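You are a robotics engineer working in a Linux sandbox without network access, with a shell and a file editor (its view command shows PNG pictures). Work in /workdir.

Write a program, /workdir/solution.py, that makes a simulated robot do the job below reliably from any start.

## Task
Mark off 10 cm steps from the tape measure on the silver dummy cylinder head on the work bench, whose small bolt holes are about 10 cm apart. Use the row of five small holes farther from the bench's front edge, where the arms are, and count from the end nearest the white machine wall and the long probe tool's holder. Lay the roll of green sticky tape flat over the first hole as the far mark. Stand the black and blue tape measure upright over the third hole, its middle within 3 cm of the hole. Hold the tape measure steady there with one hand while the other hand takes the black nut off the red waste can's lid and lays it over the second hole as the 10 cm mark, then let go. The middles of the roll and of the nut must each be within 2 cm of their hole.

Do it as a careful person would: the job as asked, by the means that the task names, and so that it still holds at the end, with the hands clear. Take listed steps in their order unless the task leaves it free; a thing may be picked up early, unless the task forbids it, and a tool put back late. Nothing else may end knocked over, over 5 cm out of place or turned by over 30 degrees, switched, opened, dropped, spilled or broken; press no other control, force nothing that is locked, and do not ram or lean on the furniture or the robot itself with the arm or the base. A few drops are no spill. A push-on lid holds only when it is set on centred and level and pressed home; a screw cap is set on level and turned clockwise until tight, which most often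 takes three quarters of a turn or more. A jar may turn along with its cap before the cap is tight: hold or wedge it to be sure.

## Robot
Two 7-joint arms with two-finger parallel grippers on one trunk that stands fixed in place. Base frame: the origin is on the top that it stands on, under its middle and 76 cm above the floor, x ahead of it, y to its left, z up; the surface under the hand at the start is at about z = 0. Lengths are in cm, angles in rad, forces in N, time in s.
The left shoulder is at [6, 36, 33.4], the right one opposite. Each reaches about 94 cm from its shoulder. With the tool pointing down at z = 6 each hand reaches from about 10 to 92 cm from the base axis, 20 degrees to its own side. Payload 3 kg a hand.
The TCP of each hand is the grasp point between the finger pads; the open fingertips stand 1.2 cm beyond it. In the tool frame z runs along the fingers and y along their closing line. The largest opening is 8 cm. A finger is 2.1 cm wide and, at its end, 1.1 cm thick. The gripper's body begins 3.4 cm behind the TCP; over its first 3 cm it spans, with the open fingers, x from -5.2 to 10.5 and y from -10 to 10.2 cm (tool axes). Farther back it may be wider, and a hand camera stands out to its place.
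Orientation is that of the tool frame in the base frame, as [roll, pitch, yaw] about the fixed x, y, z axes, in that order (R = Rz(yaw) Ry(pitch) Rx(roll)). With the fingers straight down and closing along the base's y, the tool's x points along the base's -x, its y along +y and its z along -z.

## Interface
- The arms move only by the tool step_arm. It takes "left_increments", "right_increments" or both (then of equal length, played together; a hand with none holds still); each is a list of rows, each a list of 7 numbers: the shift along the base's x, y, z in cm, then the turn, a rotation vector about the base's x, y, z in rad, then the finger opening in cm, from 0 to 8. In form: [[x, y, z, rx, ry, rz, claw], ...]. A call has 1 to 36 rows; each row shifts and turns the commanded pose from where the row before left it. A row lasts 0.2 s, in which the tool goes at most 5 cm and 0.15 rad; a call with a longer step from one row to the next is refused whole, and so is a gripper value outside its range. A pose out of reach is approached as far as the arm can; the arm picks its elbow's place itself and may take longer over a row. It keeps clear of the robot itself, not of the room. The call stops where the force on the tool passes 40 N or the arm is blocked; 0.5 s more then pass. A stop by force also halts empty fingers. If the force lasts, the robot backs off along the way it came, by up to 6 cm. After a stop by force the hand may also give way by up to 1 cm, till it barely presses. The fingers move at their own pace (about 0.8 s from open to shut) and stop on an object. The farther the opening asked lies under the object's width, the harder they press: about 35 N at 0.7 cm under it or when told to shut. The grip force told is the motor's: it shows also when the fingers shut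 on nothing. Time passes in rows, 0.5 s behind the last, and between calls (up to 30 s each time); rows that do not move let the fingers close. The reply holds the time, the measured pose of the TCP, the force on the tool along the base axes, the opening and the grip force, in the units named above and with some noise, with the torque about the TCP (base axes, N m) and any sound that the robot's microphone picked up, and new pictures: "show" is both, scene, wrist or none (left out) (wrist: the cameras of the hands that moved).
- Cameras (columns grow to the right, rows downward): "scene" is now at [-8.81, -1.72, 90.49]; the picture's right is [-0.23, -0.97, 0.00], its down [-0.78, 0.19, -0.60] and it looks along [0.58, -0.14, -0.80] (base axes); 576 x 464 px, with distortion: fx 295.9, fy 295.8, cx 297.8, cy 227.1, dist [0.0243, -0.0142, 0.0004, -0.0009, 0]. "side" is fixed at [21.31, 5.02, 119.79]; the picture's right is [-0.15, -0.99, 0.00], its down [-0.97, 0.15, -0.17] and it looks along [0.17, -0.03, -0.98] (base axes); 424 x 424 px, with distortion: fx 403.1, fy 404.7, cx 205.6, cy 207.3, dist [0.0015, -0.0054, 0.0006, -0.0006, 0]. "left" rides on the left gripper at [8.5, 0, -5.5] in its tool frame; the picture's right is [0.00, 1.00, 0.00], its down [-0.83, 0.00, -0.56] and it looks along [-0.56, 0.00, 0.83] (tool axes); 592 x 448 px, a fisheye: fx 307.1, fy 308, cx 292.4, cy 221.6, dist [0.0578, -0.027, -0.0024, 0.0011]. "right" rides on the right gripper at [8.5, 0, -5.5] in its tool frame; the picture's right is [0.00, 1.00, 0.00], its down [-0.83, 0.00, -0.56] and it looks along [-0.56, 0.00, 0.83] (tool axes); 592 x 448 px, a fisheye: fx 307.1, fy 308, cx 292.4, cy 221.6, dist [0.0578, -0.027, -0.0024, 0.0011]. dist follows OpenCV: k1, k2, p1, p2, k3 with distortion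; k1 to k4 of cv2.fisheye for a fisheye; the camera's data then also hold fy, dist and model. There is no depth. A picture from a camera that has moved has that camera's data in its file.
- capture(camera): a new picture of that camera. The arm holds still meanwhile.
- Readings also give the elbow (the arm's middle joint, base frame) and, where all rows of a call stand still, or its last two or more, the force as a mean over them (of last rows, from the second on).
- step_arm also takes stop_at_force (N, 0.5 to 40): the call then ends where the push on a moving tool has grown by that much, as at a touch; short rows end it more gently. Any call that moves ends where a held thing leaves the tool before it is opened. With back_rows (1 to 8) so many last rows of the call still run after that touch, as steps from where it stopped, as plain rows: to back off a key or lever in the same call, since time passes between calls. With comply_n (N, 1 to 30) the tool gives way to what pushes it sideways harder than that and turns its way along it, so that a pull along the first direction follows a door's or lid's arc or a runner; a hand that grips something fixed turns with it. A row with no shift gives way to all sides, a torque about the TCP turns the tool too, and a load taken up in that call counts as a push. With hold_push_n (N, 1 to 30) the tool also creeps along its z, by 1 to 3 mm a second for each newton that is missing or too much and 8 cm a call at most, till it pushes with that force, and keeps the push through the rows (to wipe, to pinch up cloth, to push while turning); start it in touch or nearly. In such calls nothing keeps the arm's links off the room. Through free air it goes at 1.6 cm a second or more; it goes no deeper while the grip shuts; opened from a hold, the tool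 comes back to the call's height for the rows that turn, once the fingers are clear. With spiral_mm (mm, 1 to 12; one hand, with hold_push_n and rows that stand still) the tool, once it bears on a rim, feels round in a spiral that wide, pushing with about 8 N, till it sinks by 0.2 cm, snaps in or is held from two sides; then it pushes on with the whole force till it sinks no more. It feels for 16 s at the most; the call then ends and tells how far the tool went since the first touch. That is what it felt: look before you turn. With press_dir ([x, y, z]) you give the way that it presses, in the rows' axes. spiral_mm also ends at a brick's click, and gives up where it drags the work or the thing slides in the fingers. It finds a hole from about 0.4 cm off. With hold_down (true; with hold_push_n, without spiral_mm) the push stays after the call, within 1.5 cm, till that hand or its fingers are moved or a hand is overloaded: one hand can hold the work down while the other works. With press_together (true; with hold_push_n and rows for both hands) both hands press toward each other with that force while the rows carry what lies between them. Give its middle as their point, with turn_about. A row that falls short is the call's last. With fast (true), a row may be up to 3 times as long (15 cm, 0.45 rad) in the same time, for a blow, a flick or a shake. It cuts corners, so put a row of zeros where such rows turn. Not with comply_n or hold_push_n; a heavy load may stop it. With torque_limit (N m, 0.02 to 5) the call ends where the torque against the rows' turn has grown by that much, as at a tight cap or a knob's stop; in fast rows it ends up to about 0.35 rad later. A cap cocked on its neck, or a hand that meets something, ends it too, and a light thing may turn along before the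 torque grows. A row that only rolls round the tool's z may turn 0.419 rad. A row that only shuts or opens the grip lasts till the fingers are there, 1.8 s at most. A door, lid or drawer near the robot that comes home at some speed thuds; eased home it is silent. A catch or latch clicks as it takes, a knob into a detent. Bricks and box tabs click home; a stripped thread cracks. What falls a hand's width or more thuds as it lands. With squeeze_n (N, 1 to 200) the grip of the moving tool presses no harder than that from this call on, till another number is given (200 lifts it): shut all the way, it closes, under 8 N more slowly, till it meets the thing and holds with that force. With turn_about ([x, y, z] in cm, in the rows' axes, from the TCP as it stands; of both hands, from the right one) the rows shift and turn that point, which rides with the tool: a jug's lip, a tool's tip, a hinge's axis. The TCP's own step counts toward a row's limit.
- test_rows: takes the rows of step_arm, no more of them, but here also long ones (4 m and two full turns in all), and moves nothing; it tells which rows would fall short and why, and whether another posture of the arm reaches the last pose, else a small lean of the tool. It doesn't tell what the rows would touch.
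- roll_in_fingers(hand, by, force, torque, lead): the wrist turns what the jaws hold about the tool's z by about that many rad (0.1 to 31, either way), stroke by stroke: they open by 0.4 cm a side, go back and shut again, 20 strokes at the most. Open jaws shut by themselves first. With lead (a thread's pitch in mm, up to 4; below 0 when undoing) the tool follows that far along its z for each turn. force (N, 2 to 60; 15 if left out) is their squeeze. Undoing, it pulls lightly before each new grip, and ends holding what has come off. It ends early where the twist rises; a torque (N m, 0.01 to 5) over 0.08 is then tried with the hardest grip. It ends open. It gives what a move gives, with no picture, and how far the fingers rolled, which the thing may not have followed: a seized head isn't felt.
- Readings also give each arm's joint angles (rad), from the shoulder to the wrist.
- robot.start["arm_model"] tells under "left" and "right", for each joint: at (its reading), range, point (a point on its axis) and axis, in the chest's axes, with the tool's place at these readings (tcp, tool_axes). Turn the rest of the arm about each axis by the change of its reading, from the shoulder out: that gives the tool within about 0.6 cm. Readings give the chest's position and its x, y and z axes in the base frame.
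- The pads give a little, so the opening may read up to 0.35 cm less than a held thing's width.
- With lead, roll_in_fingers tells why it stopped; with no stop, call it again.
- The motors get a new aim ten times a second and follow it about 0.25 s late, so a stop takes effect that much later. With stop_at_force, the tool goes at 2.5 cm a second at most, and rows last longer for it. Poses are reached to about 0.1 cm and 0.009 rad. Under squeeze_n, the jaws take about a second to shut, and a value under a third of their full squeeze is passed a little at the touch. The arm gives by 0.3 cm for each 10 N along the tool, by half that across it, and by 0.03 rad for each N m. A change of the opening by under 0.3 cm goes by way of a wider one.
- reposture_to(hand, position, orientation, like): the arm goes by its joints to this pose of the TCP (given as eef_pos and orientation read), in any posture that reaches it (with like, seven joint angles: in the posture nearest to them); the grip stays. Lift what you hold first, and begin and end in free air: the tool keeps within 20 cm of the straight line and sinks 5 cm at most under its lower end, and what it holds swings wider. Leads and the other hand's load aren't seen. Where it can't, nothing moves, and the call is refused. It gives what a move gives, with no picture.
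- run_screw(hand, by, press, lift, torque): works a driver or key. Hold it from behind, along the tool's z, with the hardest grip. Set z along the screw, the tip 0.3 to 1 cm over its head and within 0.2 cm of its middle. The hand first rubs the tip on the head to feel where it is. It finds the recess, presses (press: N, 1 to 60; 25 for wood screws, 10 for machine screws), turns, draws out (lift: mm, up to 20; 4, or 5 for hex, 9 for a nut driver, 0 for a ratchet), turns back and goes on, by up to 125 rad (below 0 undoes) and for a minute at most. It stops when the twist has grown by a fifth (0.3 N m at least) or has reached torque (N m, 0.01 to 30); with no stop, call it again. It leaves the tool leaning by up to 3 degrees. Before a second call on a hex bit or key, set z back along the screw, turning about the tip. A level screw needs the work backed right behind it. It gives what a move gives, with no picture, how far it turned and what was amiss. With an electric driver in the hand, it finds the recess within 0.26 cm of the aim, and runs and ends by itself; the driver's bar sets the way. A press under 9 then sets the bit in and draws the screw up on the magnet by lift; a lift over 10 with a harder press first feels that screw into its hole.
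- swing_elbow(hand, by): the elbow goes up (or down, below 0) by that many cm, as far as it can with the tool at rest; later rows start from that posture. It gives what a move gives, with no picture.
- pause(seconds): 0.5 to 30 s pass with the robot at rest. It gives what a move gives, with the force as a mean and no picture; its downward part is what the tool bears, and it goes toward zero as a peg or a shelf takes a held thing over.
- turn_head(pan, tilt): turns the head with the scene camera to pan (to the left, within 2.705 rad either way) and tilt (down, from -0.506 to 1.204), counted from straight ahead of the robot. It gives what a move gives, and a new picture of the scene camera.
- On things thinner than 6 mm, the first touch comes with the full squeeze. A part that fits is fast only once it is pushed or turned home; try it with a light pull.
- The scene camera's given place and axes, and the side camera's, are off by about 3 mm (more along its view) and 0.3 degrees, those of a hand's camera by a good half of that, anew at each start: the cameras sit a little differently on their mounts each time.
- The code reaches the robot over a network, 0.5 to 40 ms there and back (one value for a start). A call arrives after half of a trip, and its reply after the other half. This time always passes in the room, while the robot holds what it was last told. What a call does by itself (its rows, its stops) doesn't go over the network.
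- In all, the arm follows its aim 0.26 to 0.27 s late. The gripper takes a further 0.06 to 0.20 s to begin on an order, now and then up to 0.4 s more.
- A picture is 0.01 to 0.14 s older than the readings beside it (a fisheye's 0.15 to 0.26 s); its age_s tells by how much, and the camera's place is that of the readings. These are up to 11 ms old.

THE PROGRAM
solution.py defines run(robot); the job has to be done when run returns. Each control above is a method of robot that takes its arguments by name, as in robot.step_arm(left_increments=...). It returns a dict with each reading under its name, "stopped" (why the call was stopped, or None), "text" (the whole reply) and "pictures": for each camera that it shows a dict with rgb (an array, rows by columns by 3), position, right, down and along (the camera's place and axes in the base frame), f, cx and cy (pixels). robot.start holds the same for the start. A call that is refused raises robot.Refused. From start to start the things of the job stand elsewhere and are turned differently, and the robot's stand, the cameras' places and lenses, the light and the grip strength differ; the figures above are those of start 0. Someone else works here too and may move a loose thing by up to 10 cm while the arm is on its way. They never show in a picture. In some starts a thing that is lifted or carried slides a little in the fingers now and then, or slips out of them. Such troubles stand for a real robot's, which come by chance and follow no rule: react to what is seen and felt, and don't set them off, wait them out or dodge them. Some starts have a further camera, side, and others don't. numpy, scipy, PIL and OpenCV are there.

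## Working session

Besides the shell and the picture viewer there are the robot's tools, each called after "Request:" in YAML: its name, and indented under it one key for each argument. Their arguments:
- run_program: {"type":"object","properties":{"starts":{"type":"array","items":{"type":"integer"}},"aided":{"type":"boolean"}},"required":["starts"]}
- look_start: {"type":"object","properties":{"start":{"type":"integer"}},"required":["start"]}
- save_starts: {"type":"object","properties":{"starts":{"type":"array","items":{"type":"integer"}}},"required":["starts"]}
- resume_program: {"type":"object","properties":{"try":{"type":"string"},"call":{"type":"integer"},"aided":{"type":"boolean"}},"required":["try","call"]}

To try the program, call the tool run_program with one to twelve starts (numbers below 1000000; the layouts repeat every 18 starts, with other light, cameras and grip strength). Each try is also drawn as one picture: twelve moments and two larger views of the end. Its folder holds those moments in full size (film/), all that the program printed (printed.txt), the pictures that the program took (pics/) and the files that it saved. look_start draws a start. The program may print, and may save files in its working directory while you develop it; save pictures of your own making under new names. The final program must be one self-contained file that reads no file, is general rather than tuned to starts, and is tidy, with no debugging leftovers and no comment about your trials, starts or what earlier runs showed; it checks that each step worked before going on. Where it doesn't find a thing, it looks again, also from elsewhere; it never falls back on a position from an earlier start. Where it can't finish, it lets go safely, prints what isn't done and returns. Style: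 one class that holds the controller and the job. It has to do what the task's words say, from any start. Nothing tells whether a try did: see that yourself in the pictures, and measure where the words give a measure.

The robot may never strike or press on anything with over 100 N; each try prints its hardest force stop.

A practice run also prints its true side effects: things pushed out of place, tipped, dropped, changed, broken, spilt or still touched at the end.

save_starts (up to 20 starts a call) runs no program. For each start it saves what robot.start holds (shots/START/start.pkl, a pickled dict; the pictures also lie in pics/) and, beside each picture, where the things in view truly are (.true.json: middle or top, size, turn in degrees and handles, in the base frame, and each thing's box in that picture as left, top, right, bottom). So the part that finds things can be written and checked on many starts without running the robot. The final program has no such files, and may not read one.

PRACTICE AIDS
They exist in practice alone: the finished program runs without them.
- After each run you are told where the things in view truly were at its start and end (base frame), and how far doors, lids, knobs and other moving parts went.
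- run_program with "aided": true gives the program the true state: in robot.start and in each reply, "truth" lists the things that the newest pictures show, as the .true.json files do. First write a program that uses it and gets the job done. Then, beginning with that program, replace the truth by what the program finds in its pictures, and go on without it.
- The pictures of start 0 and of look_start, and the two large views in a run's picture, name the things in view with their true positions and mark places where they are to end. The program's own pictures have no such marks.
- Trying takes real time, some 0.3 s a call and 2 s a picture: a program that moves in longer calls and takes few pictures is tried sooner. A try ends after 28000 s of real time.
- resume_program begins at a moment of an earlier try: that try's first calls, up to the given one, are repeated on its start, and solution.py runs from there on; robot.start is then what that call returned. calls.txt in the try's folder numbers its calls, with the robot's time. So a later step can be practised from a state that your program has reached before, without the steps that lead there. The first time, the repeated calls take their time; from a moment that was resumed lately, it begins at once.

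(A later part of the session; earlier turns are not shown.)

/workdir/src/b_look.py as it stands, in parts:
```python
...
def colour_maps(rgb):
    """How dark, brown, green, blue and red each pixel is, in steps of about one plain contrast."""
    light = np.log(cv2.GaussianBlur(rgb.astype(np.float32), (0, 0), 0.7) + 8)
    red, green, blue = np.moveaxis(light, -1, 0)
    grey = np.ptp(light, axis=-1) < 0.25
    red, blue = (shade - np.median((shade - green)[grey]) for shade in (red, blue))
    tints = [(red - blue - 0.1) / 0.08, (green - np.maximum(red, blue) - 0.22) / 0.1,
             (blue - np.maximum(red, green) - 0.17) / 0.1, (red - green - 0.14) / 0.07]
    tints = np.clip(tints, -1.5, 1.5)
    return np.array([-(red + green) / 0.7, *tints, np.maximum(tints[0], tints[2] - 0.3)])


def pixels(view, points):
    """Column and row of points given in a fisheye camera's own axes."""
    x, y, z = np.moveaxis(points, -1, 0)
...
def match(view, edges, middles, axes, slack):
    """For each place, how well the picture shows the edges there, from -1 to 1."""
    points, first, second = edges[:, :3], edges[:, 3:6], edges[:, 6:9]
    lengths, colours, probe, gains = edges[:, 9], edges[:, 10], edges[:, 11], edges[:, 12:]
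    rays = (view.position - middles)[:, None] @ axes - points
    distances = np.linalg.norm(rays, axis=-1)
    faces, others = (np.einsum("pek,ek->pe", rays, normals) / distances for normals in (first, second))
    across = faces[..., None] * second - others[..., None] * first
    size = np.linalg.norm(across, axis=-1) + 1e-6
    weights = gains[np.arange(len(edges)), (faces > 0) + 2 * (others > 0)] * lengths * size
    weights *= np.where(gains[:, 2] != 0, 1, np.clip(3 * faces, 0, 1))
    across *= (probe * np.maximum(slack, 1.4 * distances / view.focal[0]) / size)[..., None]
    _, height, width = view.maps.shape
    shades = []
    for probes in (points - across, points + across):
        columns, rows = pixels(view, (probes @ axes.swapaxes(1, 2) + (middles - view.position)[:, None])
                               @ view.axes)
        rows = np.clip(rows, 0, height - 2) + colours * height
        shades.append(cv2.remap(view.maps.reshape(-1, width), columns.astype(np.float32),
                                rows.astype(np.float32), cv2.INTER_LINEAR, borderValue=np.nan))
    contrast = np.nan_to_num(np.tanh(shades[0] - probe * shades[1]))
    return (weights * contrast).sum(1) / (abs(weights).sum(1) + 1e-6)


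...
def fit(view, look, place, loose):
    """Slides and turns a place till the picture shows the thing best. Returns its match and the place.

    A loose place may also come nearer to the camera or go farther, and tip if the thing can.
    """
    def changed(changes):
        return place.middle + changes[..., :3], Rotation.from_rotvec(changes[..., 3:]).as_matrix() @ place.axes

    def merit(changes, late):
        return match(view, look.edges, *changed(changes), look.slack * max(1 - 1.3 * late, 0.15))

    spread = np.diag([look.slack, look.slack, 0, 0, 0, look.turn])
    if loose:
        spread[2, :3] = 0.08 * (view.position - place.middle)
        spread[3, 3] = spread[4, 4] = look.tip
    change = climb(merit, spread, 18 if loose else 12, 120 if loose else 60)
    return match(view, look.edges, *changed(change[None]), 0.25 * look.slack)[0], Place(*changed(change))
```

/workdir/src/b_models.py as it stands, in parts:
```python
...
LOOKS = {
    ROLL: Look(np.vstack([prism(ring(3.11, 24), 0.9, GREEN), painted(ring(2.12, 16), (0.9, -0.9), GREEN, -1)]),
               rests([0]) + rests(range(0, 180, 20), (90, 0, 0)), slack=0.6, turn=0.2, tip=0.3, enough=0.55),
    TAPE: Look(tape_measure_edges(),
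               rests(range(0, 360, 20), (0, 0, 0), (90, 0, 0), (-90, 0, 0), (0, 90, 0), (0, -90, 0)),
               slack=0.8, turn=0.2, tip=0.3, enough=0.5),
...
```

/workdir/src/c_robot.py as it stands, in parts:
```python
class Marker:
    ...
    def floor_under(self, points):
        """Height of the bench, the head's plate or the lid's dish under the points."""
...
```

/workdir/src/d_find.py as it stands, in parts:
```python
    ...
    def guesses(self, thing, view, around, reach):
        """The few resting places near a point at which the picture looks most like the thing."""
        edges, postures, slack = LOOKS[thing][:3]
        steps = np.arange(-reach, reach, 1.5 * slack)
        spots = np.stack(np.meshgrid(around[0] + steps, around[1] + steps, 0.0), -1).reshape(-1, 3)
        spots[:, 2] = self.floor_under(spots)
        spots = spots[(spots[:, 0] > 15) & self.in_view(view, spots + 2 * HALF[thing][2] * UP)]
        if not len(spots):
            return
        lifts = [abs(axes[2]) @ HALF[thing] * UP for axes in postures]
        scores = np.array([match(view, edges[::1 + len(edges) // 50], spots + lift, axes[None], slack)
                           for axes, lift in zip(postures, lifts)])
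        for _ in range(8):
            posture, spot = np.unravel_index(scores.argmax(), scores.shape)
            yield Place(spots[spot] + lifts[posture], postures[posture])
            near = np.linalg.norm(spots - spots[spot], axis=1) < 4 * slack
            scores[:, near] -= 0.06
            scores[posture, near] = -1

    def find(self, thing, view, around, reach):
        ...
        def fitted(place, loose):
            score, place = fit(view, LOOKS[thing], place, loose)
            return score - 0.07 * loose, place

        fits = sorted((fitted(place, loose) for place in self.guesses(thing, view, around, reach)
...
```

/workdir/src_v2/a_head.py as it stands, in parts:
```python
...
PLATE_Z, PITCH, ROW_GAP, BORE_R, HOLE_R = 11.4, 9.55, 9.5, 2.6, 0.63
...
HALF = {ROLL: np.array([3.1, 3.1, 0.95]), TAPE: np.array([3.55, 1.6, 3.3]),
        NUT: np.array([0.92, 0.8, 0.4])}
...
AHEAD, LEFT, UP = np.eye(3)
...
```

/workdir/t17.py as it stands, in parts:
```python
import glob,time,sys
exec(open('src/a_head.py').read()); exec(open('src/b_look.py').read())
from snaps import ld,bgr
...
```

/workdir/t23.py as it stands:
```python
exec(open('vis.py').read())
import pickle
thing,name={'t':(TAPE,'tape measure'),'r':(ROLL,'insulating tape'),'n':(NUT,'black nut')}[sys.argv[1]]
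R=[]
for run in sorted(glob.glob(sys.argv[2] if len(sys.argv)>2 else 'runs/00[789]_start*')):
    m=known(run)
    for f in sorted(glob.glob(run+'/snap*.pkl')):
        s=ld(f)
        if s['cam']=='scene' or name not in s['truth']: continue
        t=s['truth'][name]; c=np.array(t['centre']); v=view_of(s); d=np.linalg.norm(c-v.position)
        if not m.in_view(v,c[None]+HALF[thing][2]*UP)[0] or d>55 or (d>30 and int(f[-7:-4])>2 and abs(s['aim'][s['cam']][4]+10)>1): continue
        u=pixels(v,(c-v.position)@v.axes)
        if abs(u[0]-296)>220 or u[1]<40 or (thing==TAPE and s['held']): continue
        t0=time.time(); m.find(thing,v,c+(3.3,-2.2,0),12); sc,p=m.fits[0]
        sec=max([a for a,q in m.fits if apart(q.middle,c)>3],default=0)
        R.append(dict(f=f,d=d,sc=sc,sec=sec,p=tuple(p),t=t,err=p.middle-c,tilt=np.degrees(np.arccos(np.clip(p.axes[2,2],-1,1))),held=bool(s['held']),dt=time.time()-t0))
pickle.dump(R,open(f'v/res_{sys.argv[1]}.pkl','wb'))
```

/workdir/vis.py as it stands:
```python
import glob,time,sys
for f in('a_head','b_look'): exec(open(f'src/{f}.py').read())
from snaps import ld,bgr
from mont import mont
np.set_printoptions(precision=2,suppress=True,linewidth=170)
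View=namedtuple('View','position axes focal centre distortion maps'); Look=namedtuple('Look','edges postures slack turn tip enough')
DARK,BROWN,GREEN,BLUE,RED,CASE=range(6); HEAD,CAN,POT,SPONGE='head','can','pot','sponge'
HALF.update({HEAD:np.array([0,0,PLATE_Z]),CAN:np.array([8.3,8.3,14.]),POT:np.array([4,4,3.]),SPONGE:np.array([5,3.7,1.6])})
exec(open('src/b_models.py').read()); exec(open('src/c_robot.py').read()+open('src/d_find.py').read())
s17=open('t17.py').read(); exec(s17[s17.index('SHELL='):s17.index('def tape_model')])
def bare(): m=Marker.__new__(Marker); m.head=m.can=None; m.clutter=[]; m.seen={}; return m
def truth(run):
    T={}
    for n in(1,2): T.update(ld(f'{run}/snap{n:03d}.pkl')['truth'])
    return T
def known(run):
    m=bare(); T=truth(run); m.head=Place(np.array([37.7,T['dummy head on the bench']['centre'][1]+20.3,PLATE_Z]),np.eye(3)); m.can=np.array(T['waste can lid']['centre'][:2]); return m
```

View /workdir/v/t.png

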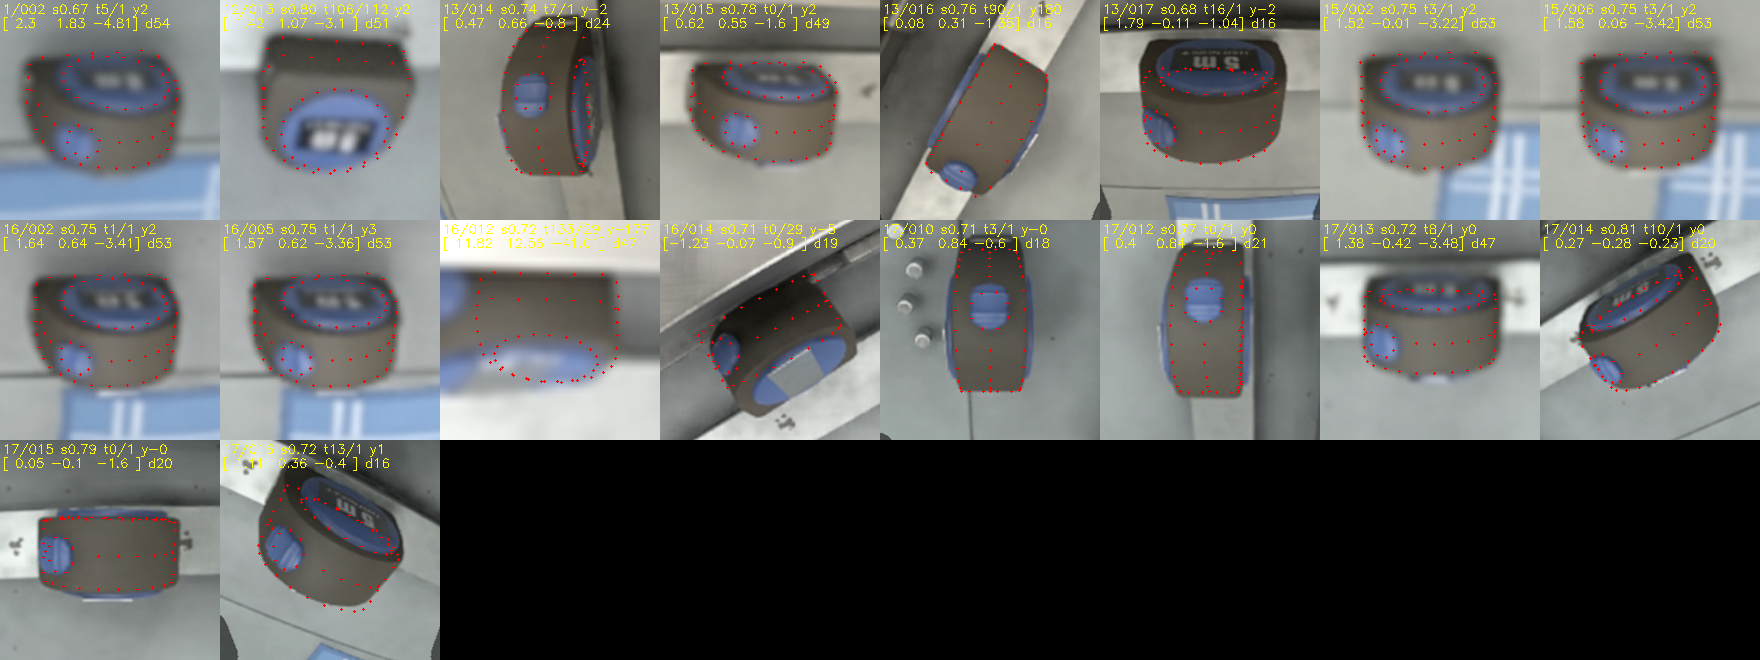

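View /workdir/v/n.png

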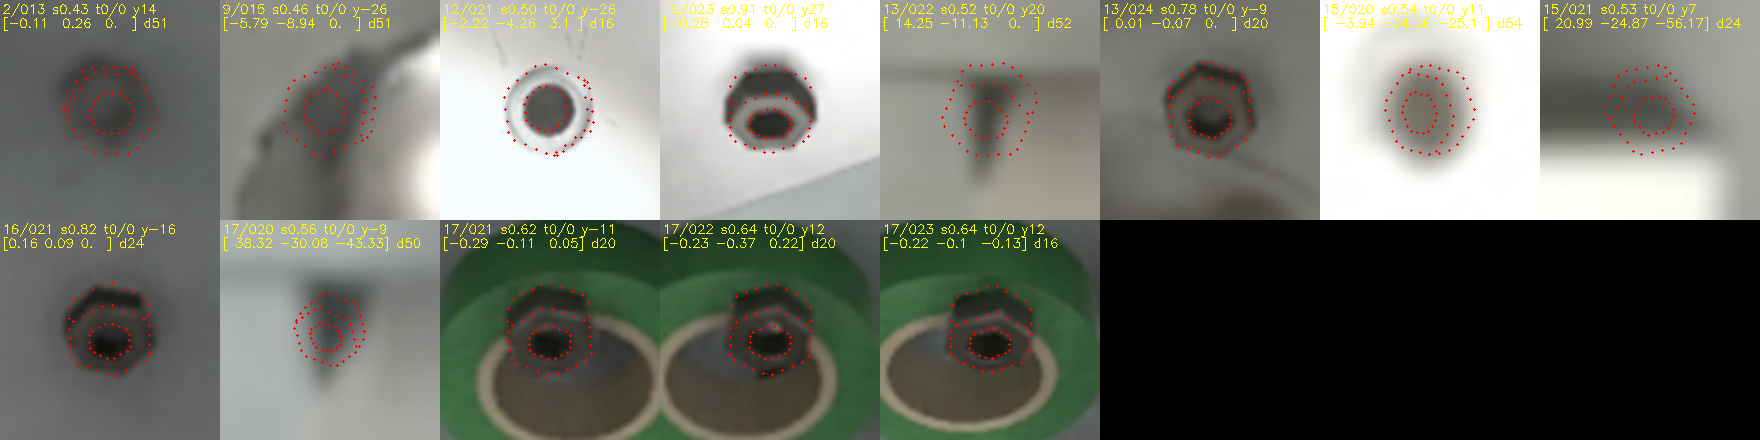

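```bash
cd /workdir && python3 - <<'E'
p='src/b_look.py'; s=open(p).read()
s=s.replace('''    tints = np.clip(tints, -1.5, 1.5)
''','''    tints = np.clip(tints, -1.5, 1.5)
    labels = np.zeros(grey.shape, np.uint8)
    for outline in cv2.findContours(np.uint8(tints[2] > 0), cv2.RETR_EXTERNAL, cv2.CHAIN_APPROX_SIMPLE)[0]:
        cv2.fillConvexPoly(labels, cv2.convexHull(outline), 1)
    tints[2][(cv2.erode(labels, np.ones((3, 3))) > 0) & (tints[0] < 0.5)] = 1.5
''').replace("0.25 * look.slack)[0]","0.15 * look.slack)[0]").replace("1.4 * distances","1.1 * distances")
open(p,'w').write(s)
p='src/d_find.py'; s=open(p).read()
s=s.replace('''            return score - 0.07 * loose, place
''','''            clear = place.middle[2] - extent(thing, place.axes[2]) - self.floor_under(place.middle)
            return score - 0.04 * loose - 0.2 * max(-0.3 - clear, 0, clear - 4), place
''').replace("lifts = [abs(axes[2]) @ HALF[thing] * UP for axes in postures]","lifts = [extent(thing, axes[2]) * UP for axes in postures]")
open(p,'w').write(s)
p='src/b_models.py'; s=open(p).read()
s+='''

def extent(thing, direction):
    """How far the thing reaches from its middle in a direction given in its own axes."""
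    if thing == HEAD:
        return PLATE_Z
    return (direction @ LOOKS[thing].edges[:, :3].T).max(-1)
'''
open(p,'w').write(s)
E
export OMP_NUM_THREADS=1; (python3 t23.py n; python3 t24.py n 30; python3 t23.py r 'runs/009*'; python3 t24.py r 60) > m1.txt 2>&1 & (python3 t23.py t; python3 t24.py t 60) > m2.txt 2>&1; wait; cat m1.txt m2.txt
```

```text
0 18 48 ok 47 bad 1 score [0.62 0.72 0.86] false [0.33 0.42 0.58] mean [-0.07  0.01 -0.01] sd [0.12 0.18 0.08] yaw sd 1.7 dt 1.5
18 25 19 ok 18 bad 4 score [0.59 0.7  0.84] false [0.33 0.4  0.43] mean [-0.06  0.03  0.03] sd [0.13 0.16 0.19] yaw sd 4.6 dt 1.5
25 36 20 ok 20 bad 0 score [0.65 0.72 0.76] false [0.4  0.49 0.56] mean [-0.09 -0.13 -0.02] sd [0.16 0.17 0.  ] yaw sd 3.7 dt 1.5
36 60 10 ok 6 bad 6 score [0.38 0.46 0.69] false [0.42 0.49 0.49] mean [-0.15 -0.07 -0.02] sd [0.18 0.24 0.  ] yaw sd 9.4 dt 1.8
0 18 39 ok 39 bad 1 score [0.58 0.93 0.96] false [0.19 0.3  0.38] mean [0.05 0.02 0.01] sd [0.15 0.11 0.16] yaw sd 0.0 dt 2.0
18 25 18 ok 18 bad 1 score [0.42 0.72 0.94] false [0.22 0.29 0.31] mean [ 0.01  0.02 -0.08] sd [0.17 0.12 0.04] yaw sd 0.0 dt 1.8
25 36 5 ok 5 bad 1 score [0.58 0.72 0.95] false [0.16 0.27 0.29] mean [-0.01  0.01 -0.08] sd [0.16 0.14 0.04] yaw sd 0.0 dt 2.0
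36 60 15 ok 15 bad 0 score [0.63 0.87 0.97] false [-4.51  0.16  0.4 ] mean [-0.14 -0.11 -0.09] sd [0.15 0.18 0.03] yaw sd 0.0 dt 1.9
0 18 47 ok 47 bad 9 score [0.65 0.68 0.8 ] false [0.23 0.34 0.46] mean [-0.05  0.03  0.05] sd [0.2  0.32 0.39] yaw sd 66.9 dt 3.3
18 25 38 ok 38 bad 13 score [0.65 0.68 0.74] false [0.21 0.39 0.44] mean [-0.03 -0.05  0.23] sd [0.23 0.4  0.65] yaw sd 46.5 dt 3.3
25 36 1 ok 1 bad 0 score [0.67 0.67 0.67] false [0.16 0.16 0.16] mean [ 0.53  0.04 -0.5 ] sd [0. 0. 0.] yaw sd 0.0 dt 3.2
36 60 26 ok 26 bad 5 score [0.46 0.6  0.7 ] false [0.19 0.27 0.27] mean [ 0.07  0.06 -0.24] sd [0.34 0.23 0.56] yaw sd 36.3 dt 3.6
```

View /workdir/v/t.png

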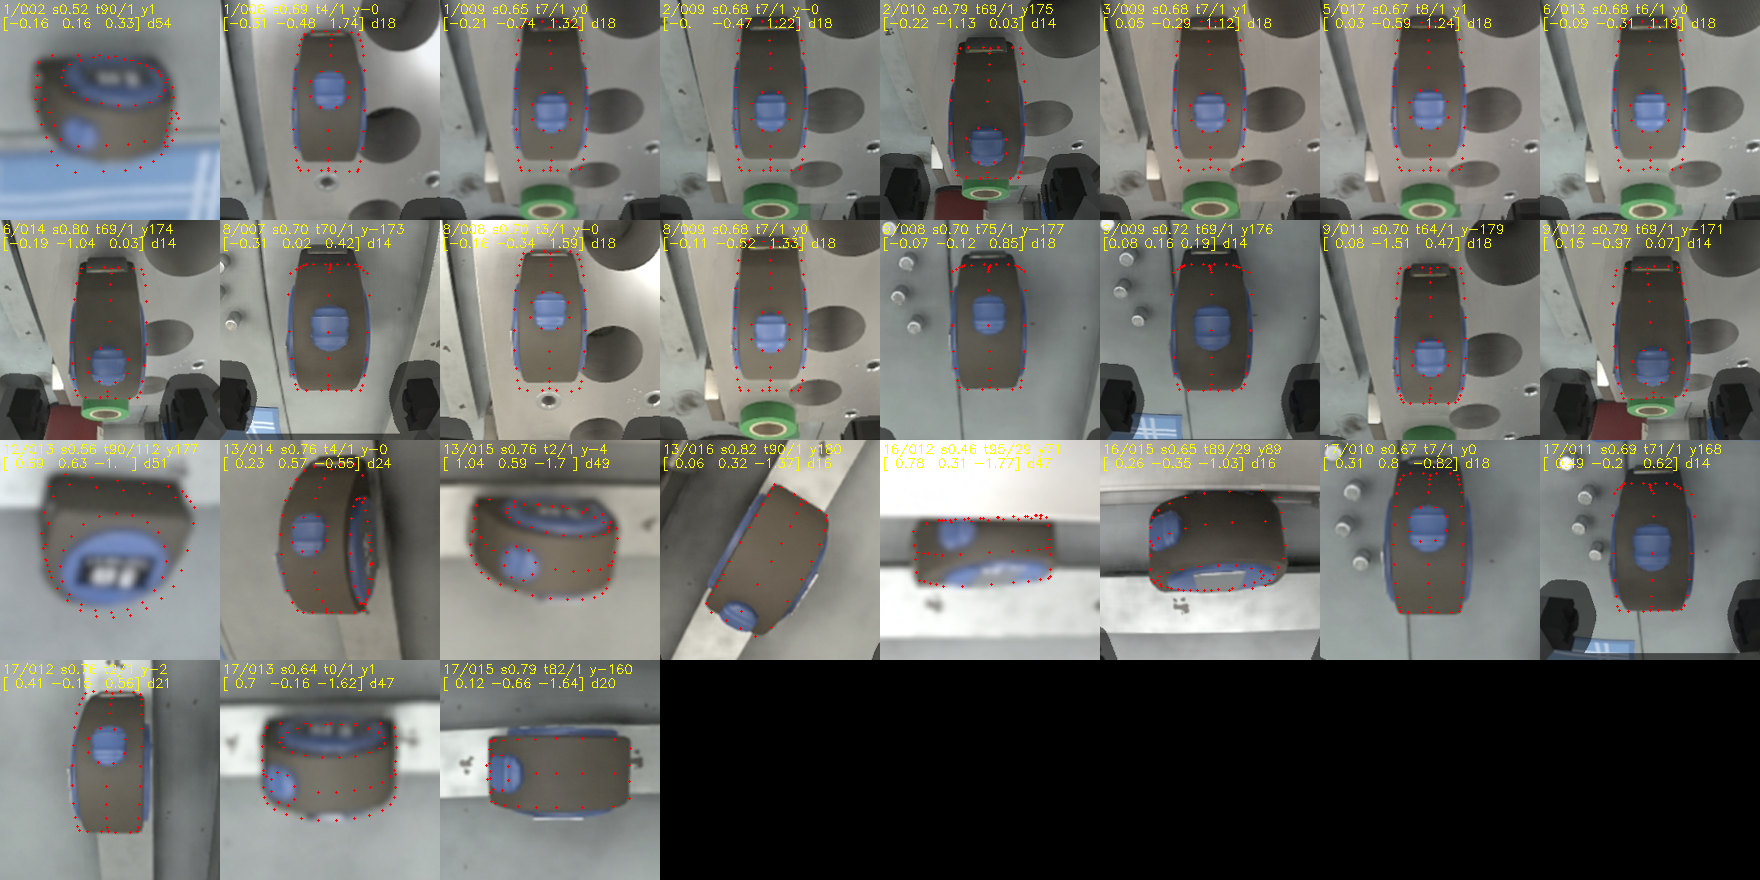

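```bash
cd /workdir && ls && wc -l src/*.py && cat src/a_head.py
```

```text
base.py
cam.py
dbg.py
kin.py
log.txt
m1.txt
m2.txt
mk.sh
mock.py
mont.py
pick.py
pics
runs
shots
snaps.py
solution.py
src
src_v1
src_v2
start0
t1.py
t10.py
t11.py
t12.py
t13.py
t14.py
t15.py
t16.py
t17.py
t18.py
t19.py
t2.py
t20.py
t21.py
t22.py
t23.py
t24.py
t25.py
t26.py
t3.py
t4.py
t5.py
t6.py
t7.py
t8.py
t9.py
tab.py
v
vis.py
  167 src/a_head.py
  147 src/b_look.py
   53 src/b_models.py
  272 src/c_robot.py
   43 src/d_find.py
  244 src/e_job.py
   63 src/z_aided.py
   49 src/z_drop.py
 1038 total
"""Marks off 10 cm steps on the dummy cylinder head with the roll, the tape measure and the nut.

Lengths are in cm. A hand's pose is [x, y, z, yaw, lean, side], angles in degrees: with all three
at 0 the fingers point down and the hand's camera is on the robot's side; lean lowers the camera
and side tips the line on which the fingers close. A thing's place is its middle and its axes.
"""
from collections import namedtuple
from functools import reduce

import cv2
import numpy as np
from scipy.spatial import ConvexHull
from scipy.spatial.distance import cdist
from scipy.spatial.transform import Rotation

HANDS = ("left", "right")
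ROLL, TAPE, NUT = "roll", "tape measure", "nut"
HOLE_OF = {ROLL: 0, NUT: 1, TAPE: 2}
TRIES = 6
HOVER = 9.0

# The head: height of its plate, step of its holes, distance between its two rows, radii.
PLATE_Z, PITCH, ROW_GAP, BORE_R, HOLE_R = 11.4, 9.55, 9.5, 2.6, 0.63
# The waste can. Its lid is a dish with a flat floor.
CAN_R, LID_R, RIM_Z, DISH_Z, DISH_R, DISH_SLOPE = 8.3, 8.6, 28.9, 26.0, 2.5, 0.57
POT_R, POT_Z = 4.0, 6.0
# Half sizes of the things along their own axes, z being up when they lie or stand as asked.
HALF = {ROLL: np.array([3.1, 3.1, 0.95]), TAPE: np.array([3.55, 1.6, 3.3]),
        NUT: np.array([0.92, 0.8, 0.4])}

# What stands round the head, as boxes from its first hole: ahead (from, to), left (from, to), top.
WALL_AHEAD, WALL_LEFT = 25.2, 7.7
FURNITURE = np.array([
    (-14.7, 5.0, -44.0, 2.2, PLATE_Z),            # the head
    (-16.0, 6.3, -45.0, 4.0, 4.5),                # its base
    (5.0, 7.0, -6.6, 3.1, 12.7),                  # its clamps
    (-16.6, -14.7, -6.6, 3.1, 12.7),
    (5.0, 7.0, -39.0, -32.0, 12.7),
    (-16.6, -14.7, -39.0, -32.0, 12.7),
    (-20.5, -10.8, 5.9, 54.0, 14.0),              # the probe tool's holder
    (-18.3, -12.8, 7.7, 52.4, 23.2),              # the probe tool, with its hoses
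    (-17.8, -11.8, 10.4, 27.0, 26.5),
    (-17.8, -11.8, 27.0, 47.5, 29.3),
    (WALL_AHEAD, 90.0, WALL_LEFT, 90.0, 54.5),    # the white machine wall
    (-21.5, 90.0, 55.5, 120.0, 200.0),            # the wall on the left
    (-20.0, 10.0, -66.0, -45.0, 16.0),            # the head bolts and the control box
    (-20.0, 90.0, -120.0, -66.0, 200.0),          # the fence
    (13.0, 28.0, -66.0, -36.5, 4.2),              # the bins
    (8.0, 14.4, -42.0, 5.5, 1.7),                 # the setting bar
])

# The hand in its tool frame: boxes (low corner, high corner, rounding) and balls (x, y, z, radius).
TIP, PAD = 1.2, 0.5
HAND_BOXES = (((-2.2, -10.2, -7.0), (2.2, 10.2, -3.4), 1.2),
              ((-2.2, -10.2, -12.0), (2.2, 10.2, -7.0), 2.2),
              ((-5.3, -1.8, -7.8), (-2.2, 1.8, -4.0), 0.4))
HAND_BALLS = ((8.8, -0.6, -6.2, 1.9), (8.8, 0.6, -6.2, 1.9), (6.2, 0, -7.5, 0.9), (4, 0, -8.4, 1.0),
              (0, 0, -13.5, 4.6), (0, 0, -17, 4.6), (0, 0, -20.7, 4.8), (0, 0, -24.5, 4.6))
FINGER_TIP = ((-0.9, 0.0, -0.3), (0.9, 1.2, TIP), 0.1)
FINGER_ROOT = ((-1.1, 0.8, -3.4), (1.1, 2.7, -1.6), 0.2)
# The forearm's balls: distance from the wrist toward the elbow, distance to the side, radius.
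FOREARM = np.array([(0, 0, 5.4), (0, 4, 5.4), (0, 8, 5.4), (5, 9, 4), (10, 8.5, 4), (15, 6.5, 4.5),
                    (20, 2.5, 6), (24, 0, 6.3), (28, 0, 6.3), (32, 0, 6.3), (37, 0, 6.3)])
ARM_MARGIN = 0.7
ROOMY = 2.5
# Where each hand looks over the bench, its arm's postures there, and where it waits for the other.
REST = {"left": np.array([41.0, 16.0, 43.0, 0.0, -10.0, 0.0]),
        "right": np.array([41.0, -34.0, 42.0, 0.0, -10.0, 0.0])}
ELBOW_IN = {"left": (-0.5, -0.6, 0.77, 2.18, 0.43, 1.61, 0.11),
            "right": (-0.17, -0.55, 0.15, 2.35, 0.06, 1.51, -0.05)}
ELBOW_OUT = {"left": (0.3, -0.4, 0.15, 2.2, 0.13, 1.5, 0.42),
             "right": (0.45, -0.57, -0.33, 2.34, -0.17, 1.52, 0.21)}
ASIDE = {"left": np.array([42.0, 27.0, 55.0, 0.0, -10.0, 0.0]),
         "right": np.array([42.0, -45.0, 52.0, 0.0, -10.0, 0.0])}
DOWN = np.diag([-1.0, 1.0, -1.0])
AHEAD, LEFT, UP = np.eye(3)

Place = namedtuple("Place", "middle axes")
Choices = namedtuple("Choices", "costs poses hovers opening")
Load = namedtuple("Load", "thing place width")


class Trouble(Exception):
    """A step failed in a way that another try may mend."""


class NoRoom(Trouble):
    """The hand can't get at a place."""


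class GiveUp(Exception):
    """The job can't be finished."""


def spin(axis, angle):
    """The rotations about a unit axis by the angles, in rad."""
    cross = np.array([[0, -axis[2], axis[1]], [axis[2], 0, -axis[0]], [-axis[1], axis[0], 0]])
    angle = np.asarray(angle)[..., None, None]
    return np.eye(3) + np.sin(angle) * cross + (1 - np.cos(angle)) * (cross @ cross)


def turned(yaw):
    return spin(UP, np.radians(yaw))


def heading_of(axes):
    return np.degrees(np.arctan2(axes[1, 0], axes[0, 0]))


def usable_yaw(hand, yaw):
    """The same direction, within the full turn that suits the hand's wrist."""
    middle = 60 if hand == "right" else -60
    return (yaw - middle + 180) % 360 + middle - 180


def tool_axes(pose):
    yaw, lean, side = np.moveaxis(np.radians(pose[..., 3:]), -1, 0)
    return spin(UP, yaw) @ spin(AHEAD, side) @ spin(LEFT, -lean) @ DOWN


def pose_of(position, axes):
    yaw, side, pitch = Rotation.from_matrix(axes @ DOWN).as_euler("ZXY", degrees=True)
    return np.array([*position, yaw, -pitch, side])


def shifted(pose, shift):
    return np.concatenate([pose[..., :3] + shift, pose[..., 3:]], axis=-1)


def backed(pose, distance):
    """The pose drawn back along the fingers."""
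    return shifted(pose, -distance * tool_axes(pose)[..., 2])


def box_balls(low, high, radius):
    """Balls that line a box with rounded edges."""
    low, high = np.add(low, radius), np.subtract(high, radius)
    lines = [np.linspace(a, b, int(np.ceil((b - a) / 2.4)) + 1) for a, b in zip(low, high)]
    points = np.stack(np.meshgrid(*lines), -1).reshape(-1, 3)
    return np.c_[points, np.full(len(points), radius)]


def finger_balls(box, opening):
    one = box_balls(*box) + (0, opening / 2, 0, 0)
    return np.vstack([one, one * (1, -1, 1, 1)])


def with_radii(points, radii):
    return np.concatenate([points, np.broadcast_to(radii[:, None], (*points.shape[:-1], 1))], -1)


def carried(balls, pose):
    """Balls of the tool frame in the base frame, for one pose or many."""
    points = balls[:, :3] @ tool_axes(pose).swapaxes(-1, -2) + pose[..., None, :3]
    return with_radii(points, balls[:, 3])


def outside(*excess):
    """Signed distance to a solid, from how far a point lies beyond each pair of its faces."""
    most = reduce(np.maximum, excess)
    return np.sqrt(sum(np.maximum(part, 0) ** 2 for part in excess)) + np.minimum(most, 0)


def apart(first, second):
    return float(np.linalg.norm(np.subtract(first[:2], second[:2])))
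```

```bash
cd /workdir && cat src/c_robot.py
```

```text
class Marker:
    """The controller of both arms and the marking job."""

    def __init__(self, robot):
        self.robot = robot
        self.state = dict(robot.start)
        self.arms = {hand: self.read_arm(robot.start, hand) for hand in HANDS}
        self.aim = {hand: self.measured(hand) for hand in HANDS}
        self.claw = {hand: 8.0 for hand in HANDS}
        self.shell = np.vstack([box_balls(*box) for box in HAND_BOXES] + [HAND_BALLS])
        self.held = {}       # hand: its load, whose place is in the tool frame
        self.seen = {}       # thing: its place when last seen or put down
        self.head = None     # the first hole; x across the rows away from the robot, y to the left
        self.can = None
        self.clutter = []    # x, y, radius and height of loose things that have to stay put

    # ---- Moving ----

    def measured(self, hand):
        axes = Rotation.from_euler("xyz", self.state[hand + "_orientation"]).as_matrix()
        pose = pose_of(self.state[hand + "_eef_pos"], axes)
        pose[3] = usable_yaw(hand, pose[3])
        return pose

    def joints(self, hand):
        return np.array(self.state[hand + "_joint angles"], float)

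    def opening(self, hand):
        return self.state[hand + "_gripper_width"]

    def rows(self, hand, poses):
        rows = []
        for before, after in zip([self.aim[hand], *poses], poses):
            turn = Rotation.from_matrix(tool_axes(after) @ tool_axes(before).T).as_rotvec()
            rows.append(np.r_[after[:3] - before[:3], turn, self.claw[hand]].tolist())
        return rows

    def play(self, hand, poses, **options):
        """Takes the hand through the poses, one to a row. Tells why it was stopped, or None."""
        for first in range(0, len(poses), 36):
            part = poses[first:first + 36]
            reply = self.robot.step_arm(**{hand + "_increments": self.rows(hand, part)}, **options)
            self.state.update(reply)
            self.aim[hand] = self.measured(hand) if reply["stopped"] else part[-1]
            self.check_load(hand)
            if reply["stopped"]:
                return reply["stopped"]
        return None

    def check_load(self, hand):
        if hand in self.held and self.opening(hand) < 0.5 * self.held[hand].width:
            thing = self.held.pop(hand).thing
            self.seen.pop(thing, None)
            raise Trouble(f"the {thing} slipped out of the {hand} hand")

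    def move(self, hand, *way, pace=3.5):
        """Goes smoothly through the poses, at most pace cm to a row, and comes to rest."""
        poses, start = [], self.aim[hand]
        for goal in way:
            span = max(np.linalg.norm(goal[:3] - start[:3]) / pace,
                       np.linalg.norm(goal[3:] - start[3:]) / 6.0)
            if span > 1e-3:
                share = np.linspace(0, 1, int(1.5 * span) + 3)[1:]
                poses += [start + (goal - start) * s * s * (3 - 2 * s) for s in share]
            start = goal
        stopped = self.play(hand, poses + [start] * 2)
        if stopped:
            raise Trouble(f"the {hand} arm {stopped}")
        if np.linalg.norm(self.measured(hand)[:3] - start[:3]) > 0.8:
            self.aim[hand] = self.measured(hand)
            raise Trouble(f"the {hand} hand fell short of its goal")

    def feel(self, hand, goal, pace=0.12, force=3.0):
        """Creeps to the pose and stops at a touch. Tells whether there was one."""
        start = self.aim[hand]
        count = int(np.linalg.norm(goal[:3] - start[:3]) / pace) + 1
        poses = [start + (goal - start) * s for s in np.linspace(0, 1, count + 1)[1:]]
        return self.play(hand, poses, stop_at_force=force) is not None

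    def set_claw(self, hand, opening):
        if opening != self.claw[hand]:
            self.claw[hand] = float(opening)
            self.play(hand, [self.aim[hand]] * 3)

    def travel(self, hand, goal):
        if abs(goal - self.aim[hand]).max() < 0.5:
            return
        way = self.route(hand, goal)
        if way is None:
            raise Trouble(f"the {hand} hand has no clear way")
        self.move(hand, *way)

    # ---- Keeping clear ----

    @staticmethod
    def read_arm(start, hand):
        model, chest = start["arm_model"][hand], np.array(start["chest axes"], float)
        axes = np.array(model["axis"]) @ chest
        return {"at": np.array(model["at"]), "range": np.array(model["range"]).T,
                "points": np.array(model["point"]) @ chest + start["chest position"],
                "axes": axes / np.linalg.norm(axes, axis=1, keepdims=True),
                "tcp": np.array(model["tcp"]) @ chest + start["chest position"],
                "tool": (np.array(model["tool_axes"]) @ chest).T}

    def chain(self, hand, joints):
        """For each posture: the points and axes of the arm's joints, and the place of its tool."""
        arm, points, axes = self.arms[hand], [], []
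        turn, shift = np.tile(np.eye(3), (len(joints), 1, 1)), 0.0
        for point, axis, angle in zip(arm["points"], arm["axes"], (joints - arm["at"]).T):
            points.append(turn @ point + shift)
            axes.append(turn @ axis)
            turn = turn @ spin(axis, angle)
            shift = points[-1] - turn @ point
        return np.stack(points, 1), np.stack(axes, 1), turn @ arm["tcp"] + shift, turn @ arm["tool"]

    def follow(self, hand, joints, poses):
        """The postures for nearby poses with the least joint motion, and which are in reach."""
        wanted, (low, high) = tool_axes(poses), self.arms[hand]["range"]
        for _ in range(3):
            points, axes, tcp, tool = self.chain(hand, joints)
            error = np.c_[(poses[:, :3] - tcp) / 100, np.cross(tool, wanted, axis=1).sum(2) / 2]
            jacobian = np.concatenate([np.cross(axes, tcp[:, None] - points) / 100, axes], 2)
            square = jacobian.swapaxes(1, 2) @ jacobian + 1e-5 * np.eye(6)
            step = jacobian @ np.linalg.solve(square, error[..., None])
            joints = np.clip(joints + step[..., 0], low + 0.02, high - 0.02)
        return joints, np.abs(error).max(1) < 1e-3

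    def joint_room(self, hand, joints):
        low, high = self.arms[hand]["range"]
        return np.minimum(joints - low, high - joints).min(1)

    def hand_balls(self, hand, opening=None, tips=True):
        """The hand and what it holds, in the tool frame."""
        opening = self.claw[hand] if opening is None else opening
        if hand in self.held and tips:
            opening = self.held[hand].width
        balls = [self.shell, finger_balls(FINGER_ROOT, opening)]
        if tips:
            balls.append(finger_balls(FINGER_TIP, opening))
            if hand in self.held:
                thing, (middle, axes), _ = self.held[hand]
                load = box_balls(-HALF[thing], HALF[thing], 0.3)
                balls.append(with_radii(load[:, :3] @ axes.T + middle, load[:, 3]))
        return np.vstack(balls)

    def arm_balls(self, hand, joints):
        points, axes, tcp, tool = self.chain(hand, joints)
        wrist, elbow = points[:, 4:5], points[:, 3:4]
        along = axes[:, 4:5] * np.sign((axes[:, 4:5] * (elbow - wrist)).sum(2, keepdims=True))
        side = axes[:, 5:6] * (1 if hand == "right" else -1)
        middles = [wrist + FOREARM[:, :1] * along + FOREARM[:, 1:2] * side,
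                   elbow + np.array([[-6], [0], [6]]) * axes[:, 3:4],
                   elbow + np.array([[0.25], [0.5]]) * (points[:, 1:2] - elbow),
                   (wrist + (tcp - 20.7 * tool[..., 2])[:, None]) / 2]
        radii = np.r_[FOREARM[:, 2], [6.3] * 5, 5.2] + ARM_MARGIN
        return with_radii(np.concatenate(middles, 1), radii)

    def other_arm(self, hand):
        other = HANDS[1 - HANDS.index(hand)]
        return np.vstack([carried(self.hand_balls(other), self.aim[other]),
                          self.arm_balls(other, self.joints(other)[None])[0]])

    def dish(self, points):
        """Height of the lid's dish under the points."""
        radius = np.linalg.norm(points[..., :2] - self.can, axis=-1)
        return np.minimum(DISH_Z + DISH_SLOPE * np.maximum(radius - DISH_R, 0), RIM_Z)

    def floor_under(self, points):
        """Height of the bench, the head's plate or the lid's dish under the points."""
        floor = np.zeros(points.shape[:-1])
        if self.head is not None:
            u, v, _ = np.moveaxis((points - self.head.middle) @ self.head.axes, -1, 0)
            near, far, right, left, top = FURNITURE[0]
            floor = np.where((near < u) & (u < far) & (right < v) & (v < left), top, floor)
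        if self.can is not None:
            over_lid = np.linalg.norm(points[..., :2] - self.can, axis=-1) < LID_R
            floor = np.where(over_lid, self.dish(points), floor)
        return floor

    def fall_risk(self, points):
        """How hard a thing that fell from each point would land, and how hard to get at it would be."""
        floor = self.floor_under(points)
        fall = points[..., 2] - floor
        cramped = np.clip(5.5 - self.room_gaps(points + (5.5 - fall)[..., None] * UP), 0, 4)
        over_bores = (floor == PLATE_Z) & ((points - self.head.middle) @ self.head.axes[:, 0] < -1)
        return 0.02 * fall + 0.1 * cramped ** 2 + 1.6 * over_bores

    def room_gaps(self, points, ignore=None):
        """The distance from each point to the bench and all on it but one thing."""
        x, y, z = np.moveaxis(points, -1, 0)
        gaps = [z]
        if self.head is not None:
            u, v, _ = np.moveaxis((points - self.head.middle) @ self.head.axes, -1, 0)
            gaps += [outside(np.maximum(near - u, u - far), np.maximum(right - v, v - left), z - top)
                     for near, far, right, left, top in FURNITURE]
        if self.can is not None:
            u, v = x - self.can[0], y - self.can[1]
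            radius = np.hypot(u, v)
            gaps.append(outside(radius - LID_R - 0.2, z - self.dish(points)))
            ears = outside(abs(u) - 3.0, abs(v) - LID_R - 2.4, abs(z - 25.5) - 3.4)
            gaps.append(np.maximum(ears, LID_R - radius))
        gaps += [outside(np.hypot(x - u, y - v) - radius, z - top)
                 for u, v, radius, top in self.clutter]
        for thing, (middle, axes) in self.seen.items():
            if thing != ignore:
                u, v, w = np.moveaxis(abs((points - middle) @ axes), -1, 0)
                a, b, c = HALF[thing]
                gaps.append(outside(np.hypot(u, v) - a, w - c) if thing == ROLL
                            else outside(u - a, v - b, w - c))
        return reduce(np.minimum, gaps)

    def clearance(self, balls, other, ignore=None):
        """For each set of balls, the least distance to the room and to the other arm."""
        points = balls[..., :3]
        gaps = self.room_gaps(points, ignore)
        if other is not None:
            between = (cdist(points.reshape(-1, 3), other[:, :3]) - other[:, 3]).min(1)
            gaps = np.minimum(gaps, between.reshape(gaps.shape))
        return (gaps - balls[..., 3]).min(-1)

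    def sweep(self, hand, ways, joints, balls=None, other=None, ignore=None):
        """For each way: its least gap, how cramped it is in all, and the posture at its end."""
        least, cramp = np.full(len(ways), np.inf), np.zeros(len(ways))
        joints = np.broadcast_to(joints, (len(ways), 7))
        for start, goal in zip(ways.swapaxes(0, 1), ways.swapaxes(0, 1)[1:]):
            lengths = np.linalg.norm((goal - start) / (1, 1, 1, 4, 4, 4), axis=1)
            count = int(lengths.max() / 2.5) + 1
            for step in range(count + 1):
                poses = start + (goal - start) * step / count
                joints, reached = self.follow(hand, joints, poses)
                gaps = np.where(reached, 1.0 + 20 * self.joint_room(hand, joints), -5.0)
                if balls is not None:
                    body = np.concatenate([carried(balls, poses), self.arm_balls(hand, joints)], 1)
                    gaps = np.minimum(gaps, self.clearance(body, other, ignore))
                least = np.minimum(least, gaps)
                cost = np.maximum(ROOMY - gaps, 0) ** 2
                if hand in self.held:
                    cost += self.fall_risk(poses[:, :3])
                cramp += cost * lengths / count * (1 if 0 < step < count else 0.5)
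        return least, cramp, joints

    def in_reach(self, hand, way):
        """Asks the robot whether it can take the hand along the way."""
        reply = self.robot.test_rows(**{hand + "_increments": self.rows(hand, way)})
        return "every row is in reach" in reply["text"]

    def route(self, hand, goal, balls=None, then=()):
        """A short, low way to the goal with room to spare, or None."""
        start, joints, other = self.aim[hand], self.joints(hand), self.other_arm(hand)
        balls = self.hand_balls(hand) if balls is None else balls
        ways, lowest = [np.linspace(start, goal, 5)], max(start[2], goal[2])
        for height in (lowest, lowest + 4, max(lowest + 8, 35)):
            first, last = (shifted(pose, (height - pose[2]) * UP) for pose in (start, goal))
            middle = (first + last) / 2
            ways += [np.array([start, first, np.r_[middle[:3], pose[3:]], last, goal])
                     for pose in (start, middle, goal)]
        nudges = np.zeros((12, 5, 6))
        nudges[:, 1:4, :4] = np.eye(12).reshape(12, 3, 4) * (1, 1, 1, 4)
        ways, nudges = np.array(ways), np.vstack([np.zeros((1, 5, 6)), nudges, -nudges])
        for stride in (6, 6, 6, 3, 3, 3, 0):
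            gaps, cramp, _ = self.sweep(hand, ways, joints, balls, other)
            length = np.linalg.norm(np.diff(ways, axis=1) / (1, 1, 1, 4, 4, 4), axis=2).sum(1)
            best = np.argmin(cramp + 50 * np.maximum(1 - gaps, 0) + 0.05 * length)
            way, gap = ways[best], gaps[best]
            if cramp[best] < 3 and gap > 1.2:
                break
            ways = way + stride * nudges
        now = self.sweep(hand, np.array([[start, start]]), joints, balls, other)[0][0]
        if gap > min(0.3, now - 0.15) and self.in_reach(hand, [*way[1:], *then]):
            return way[1:]
        return None
```

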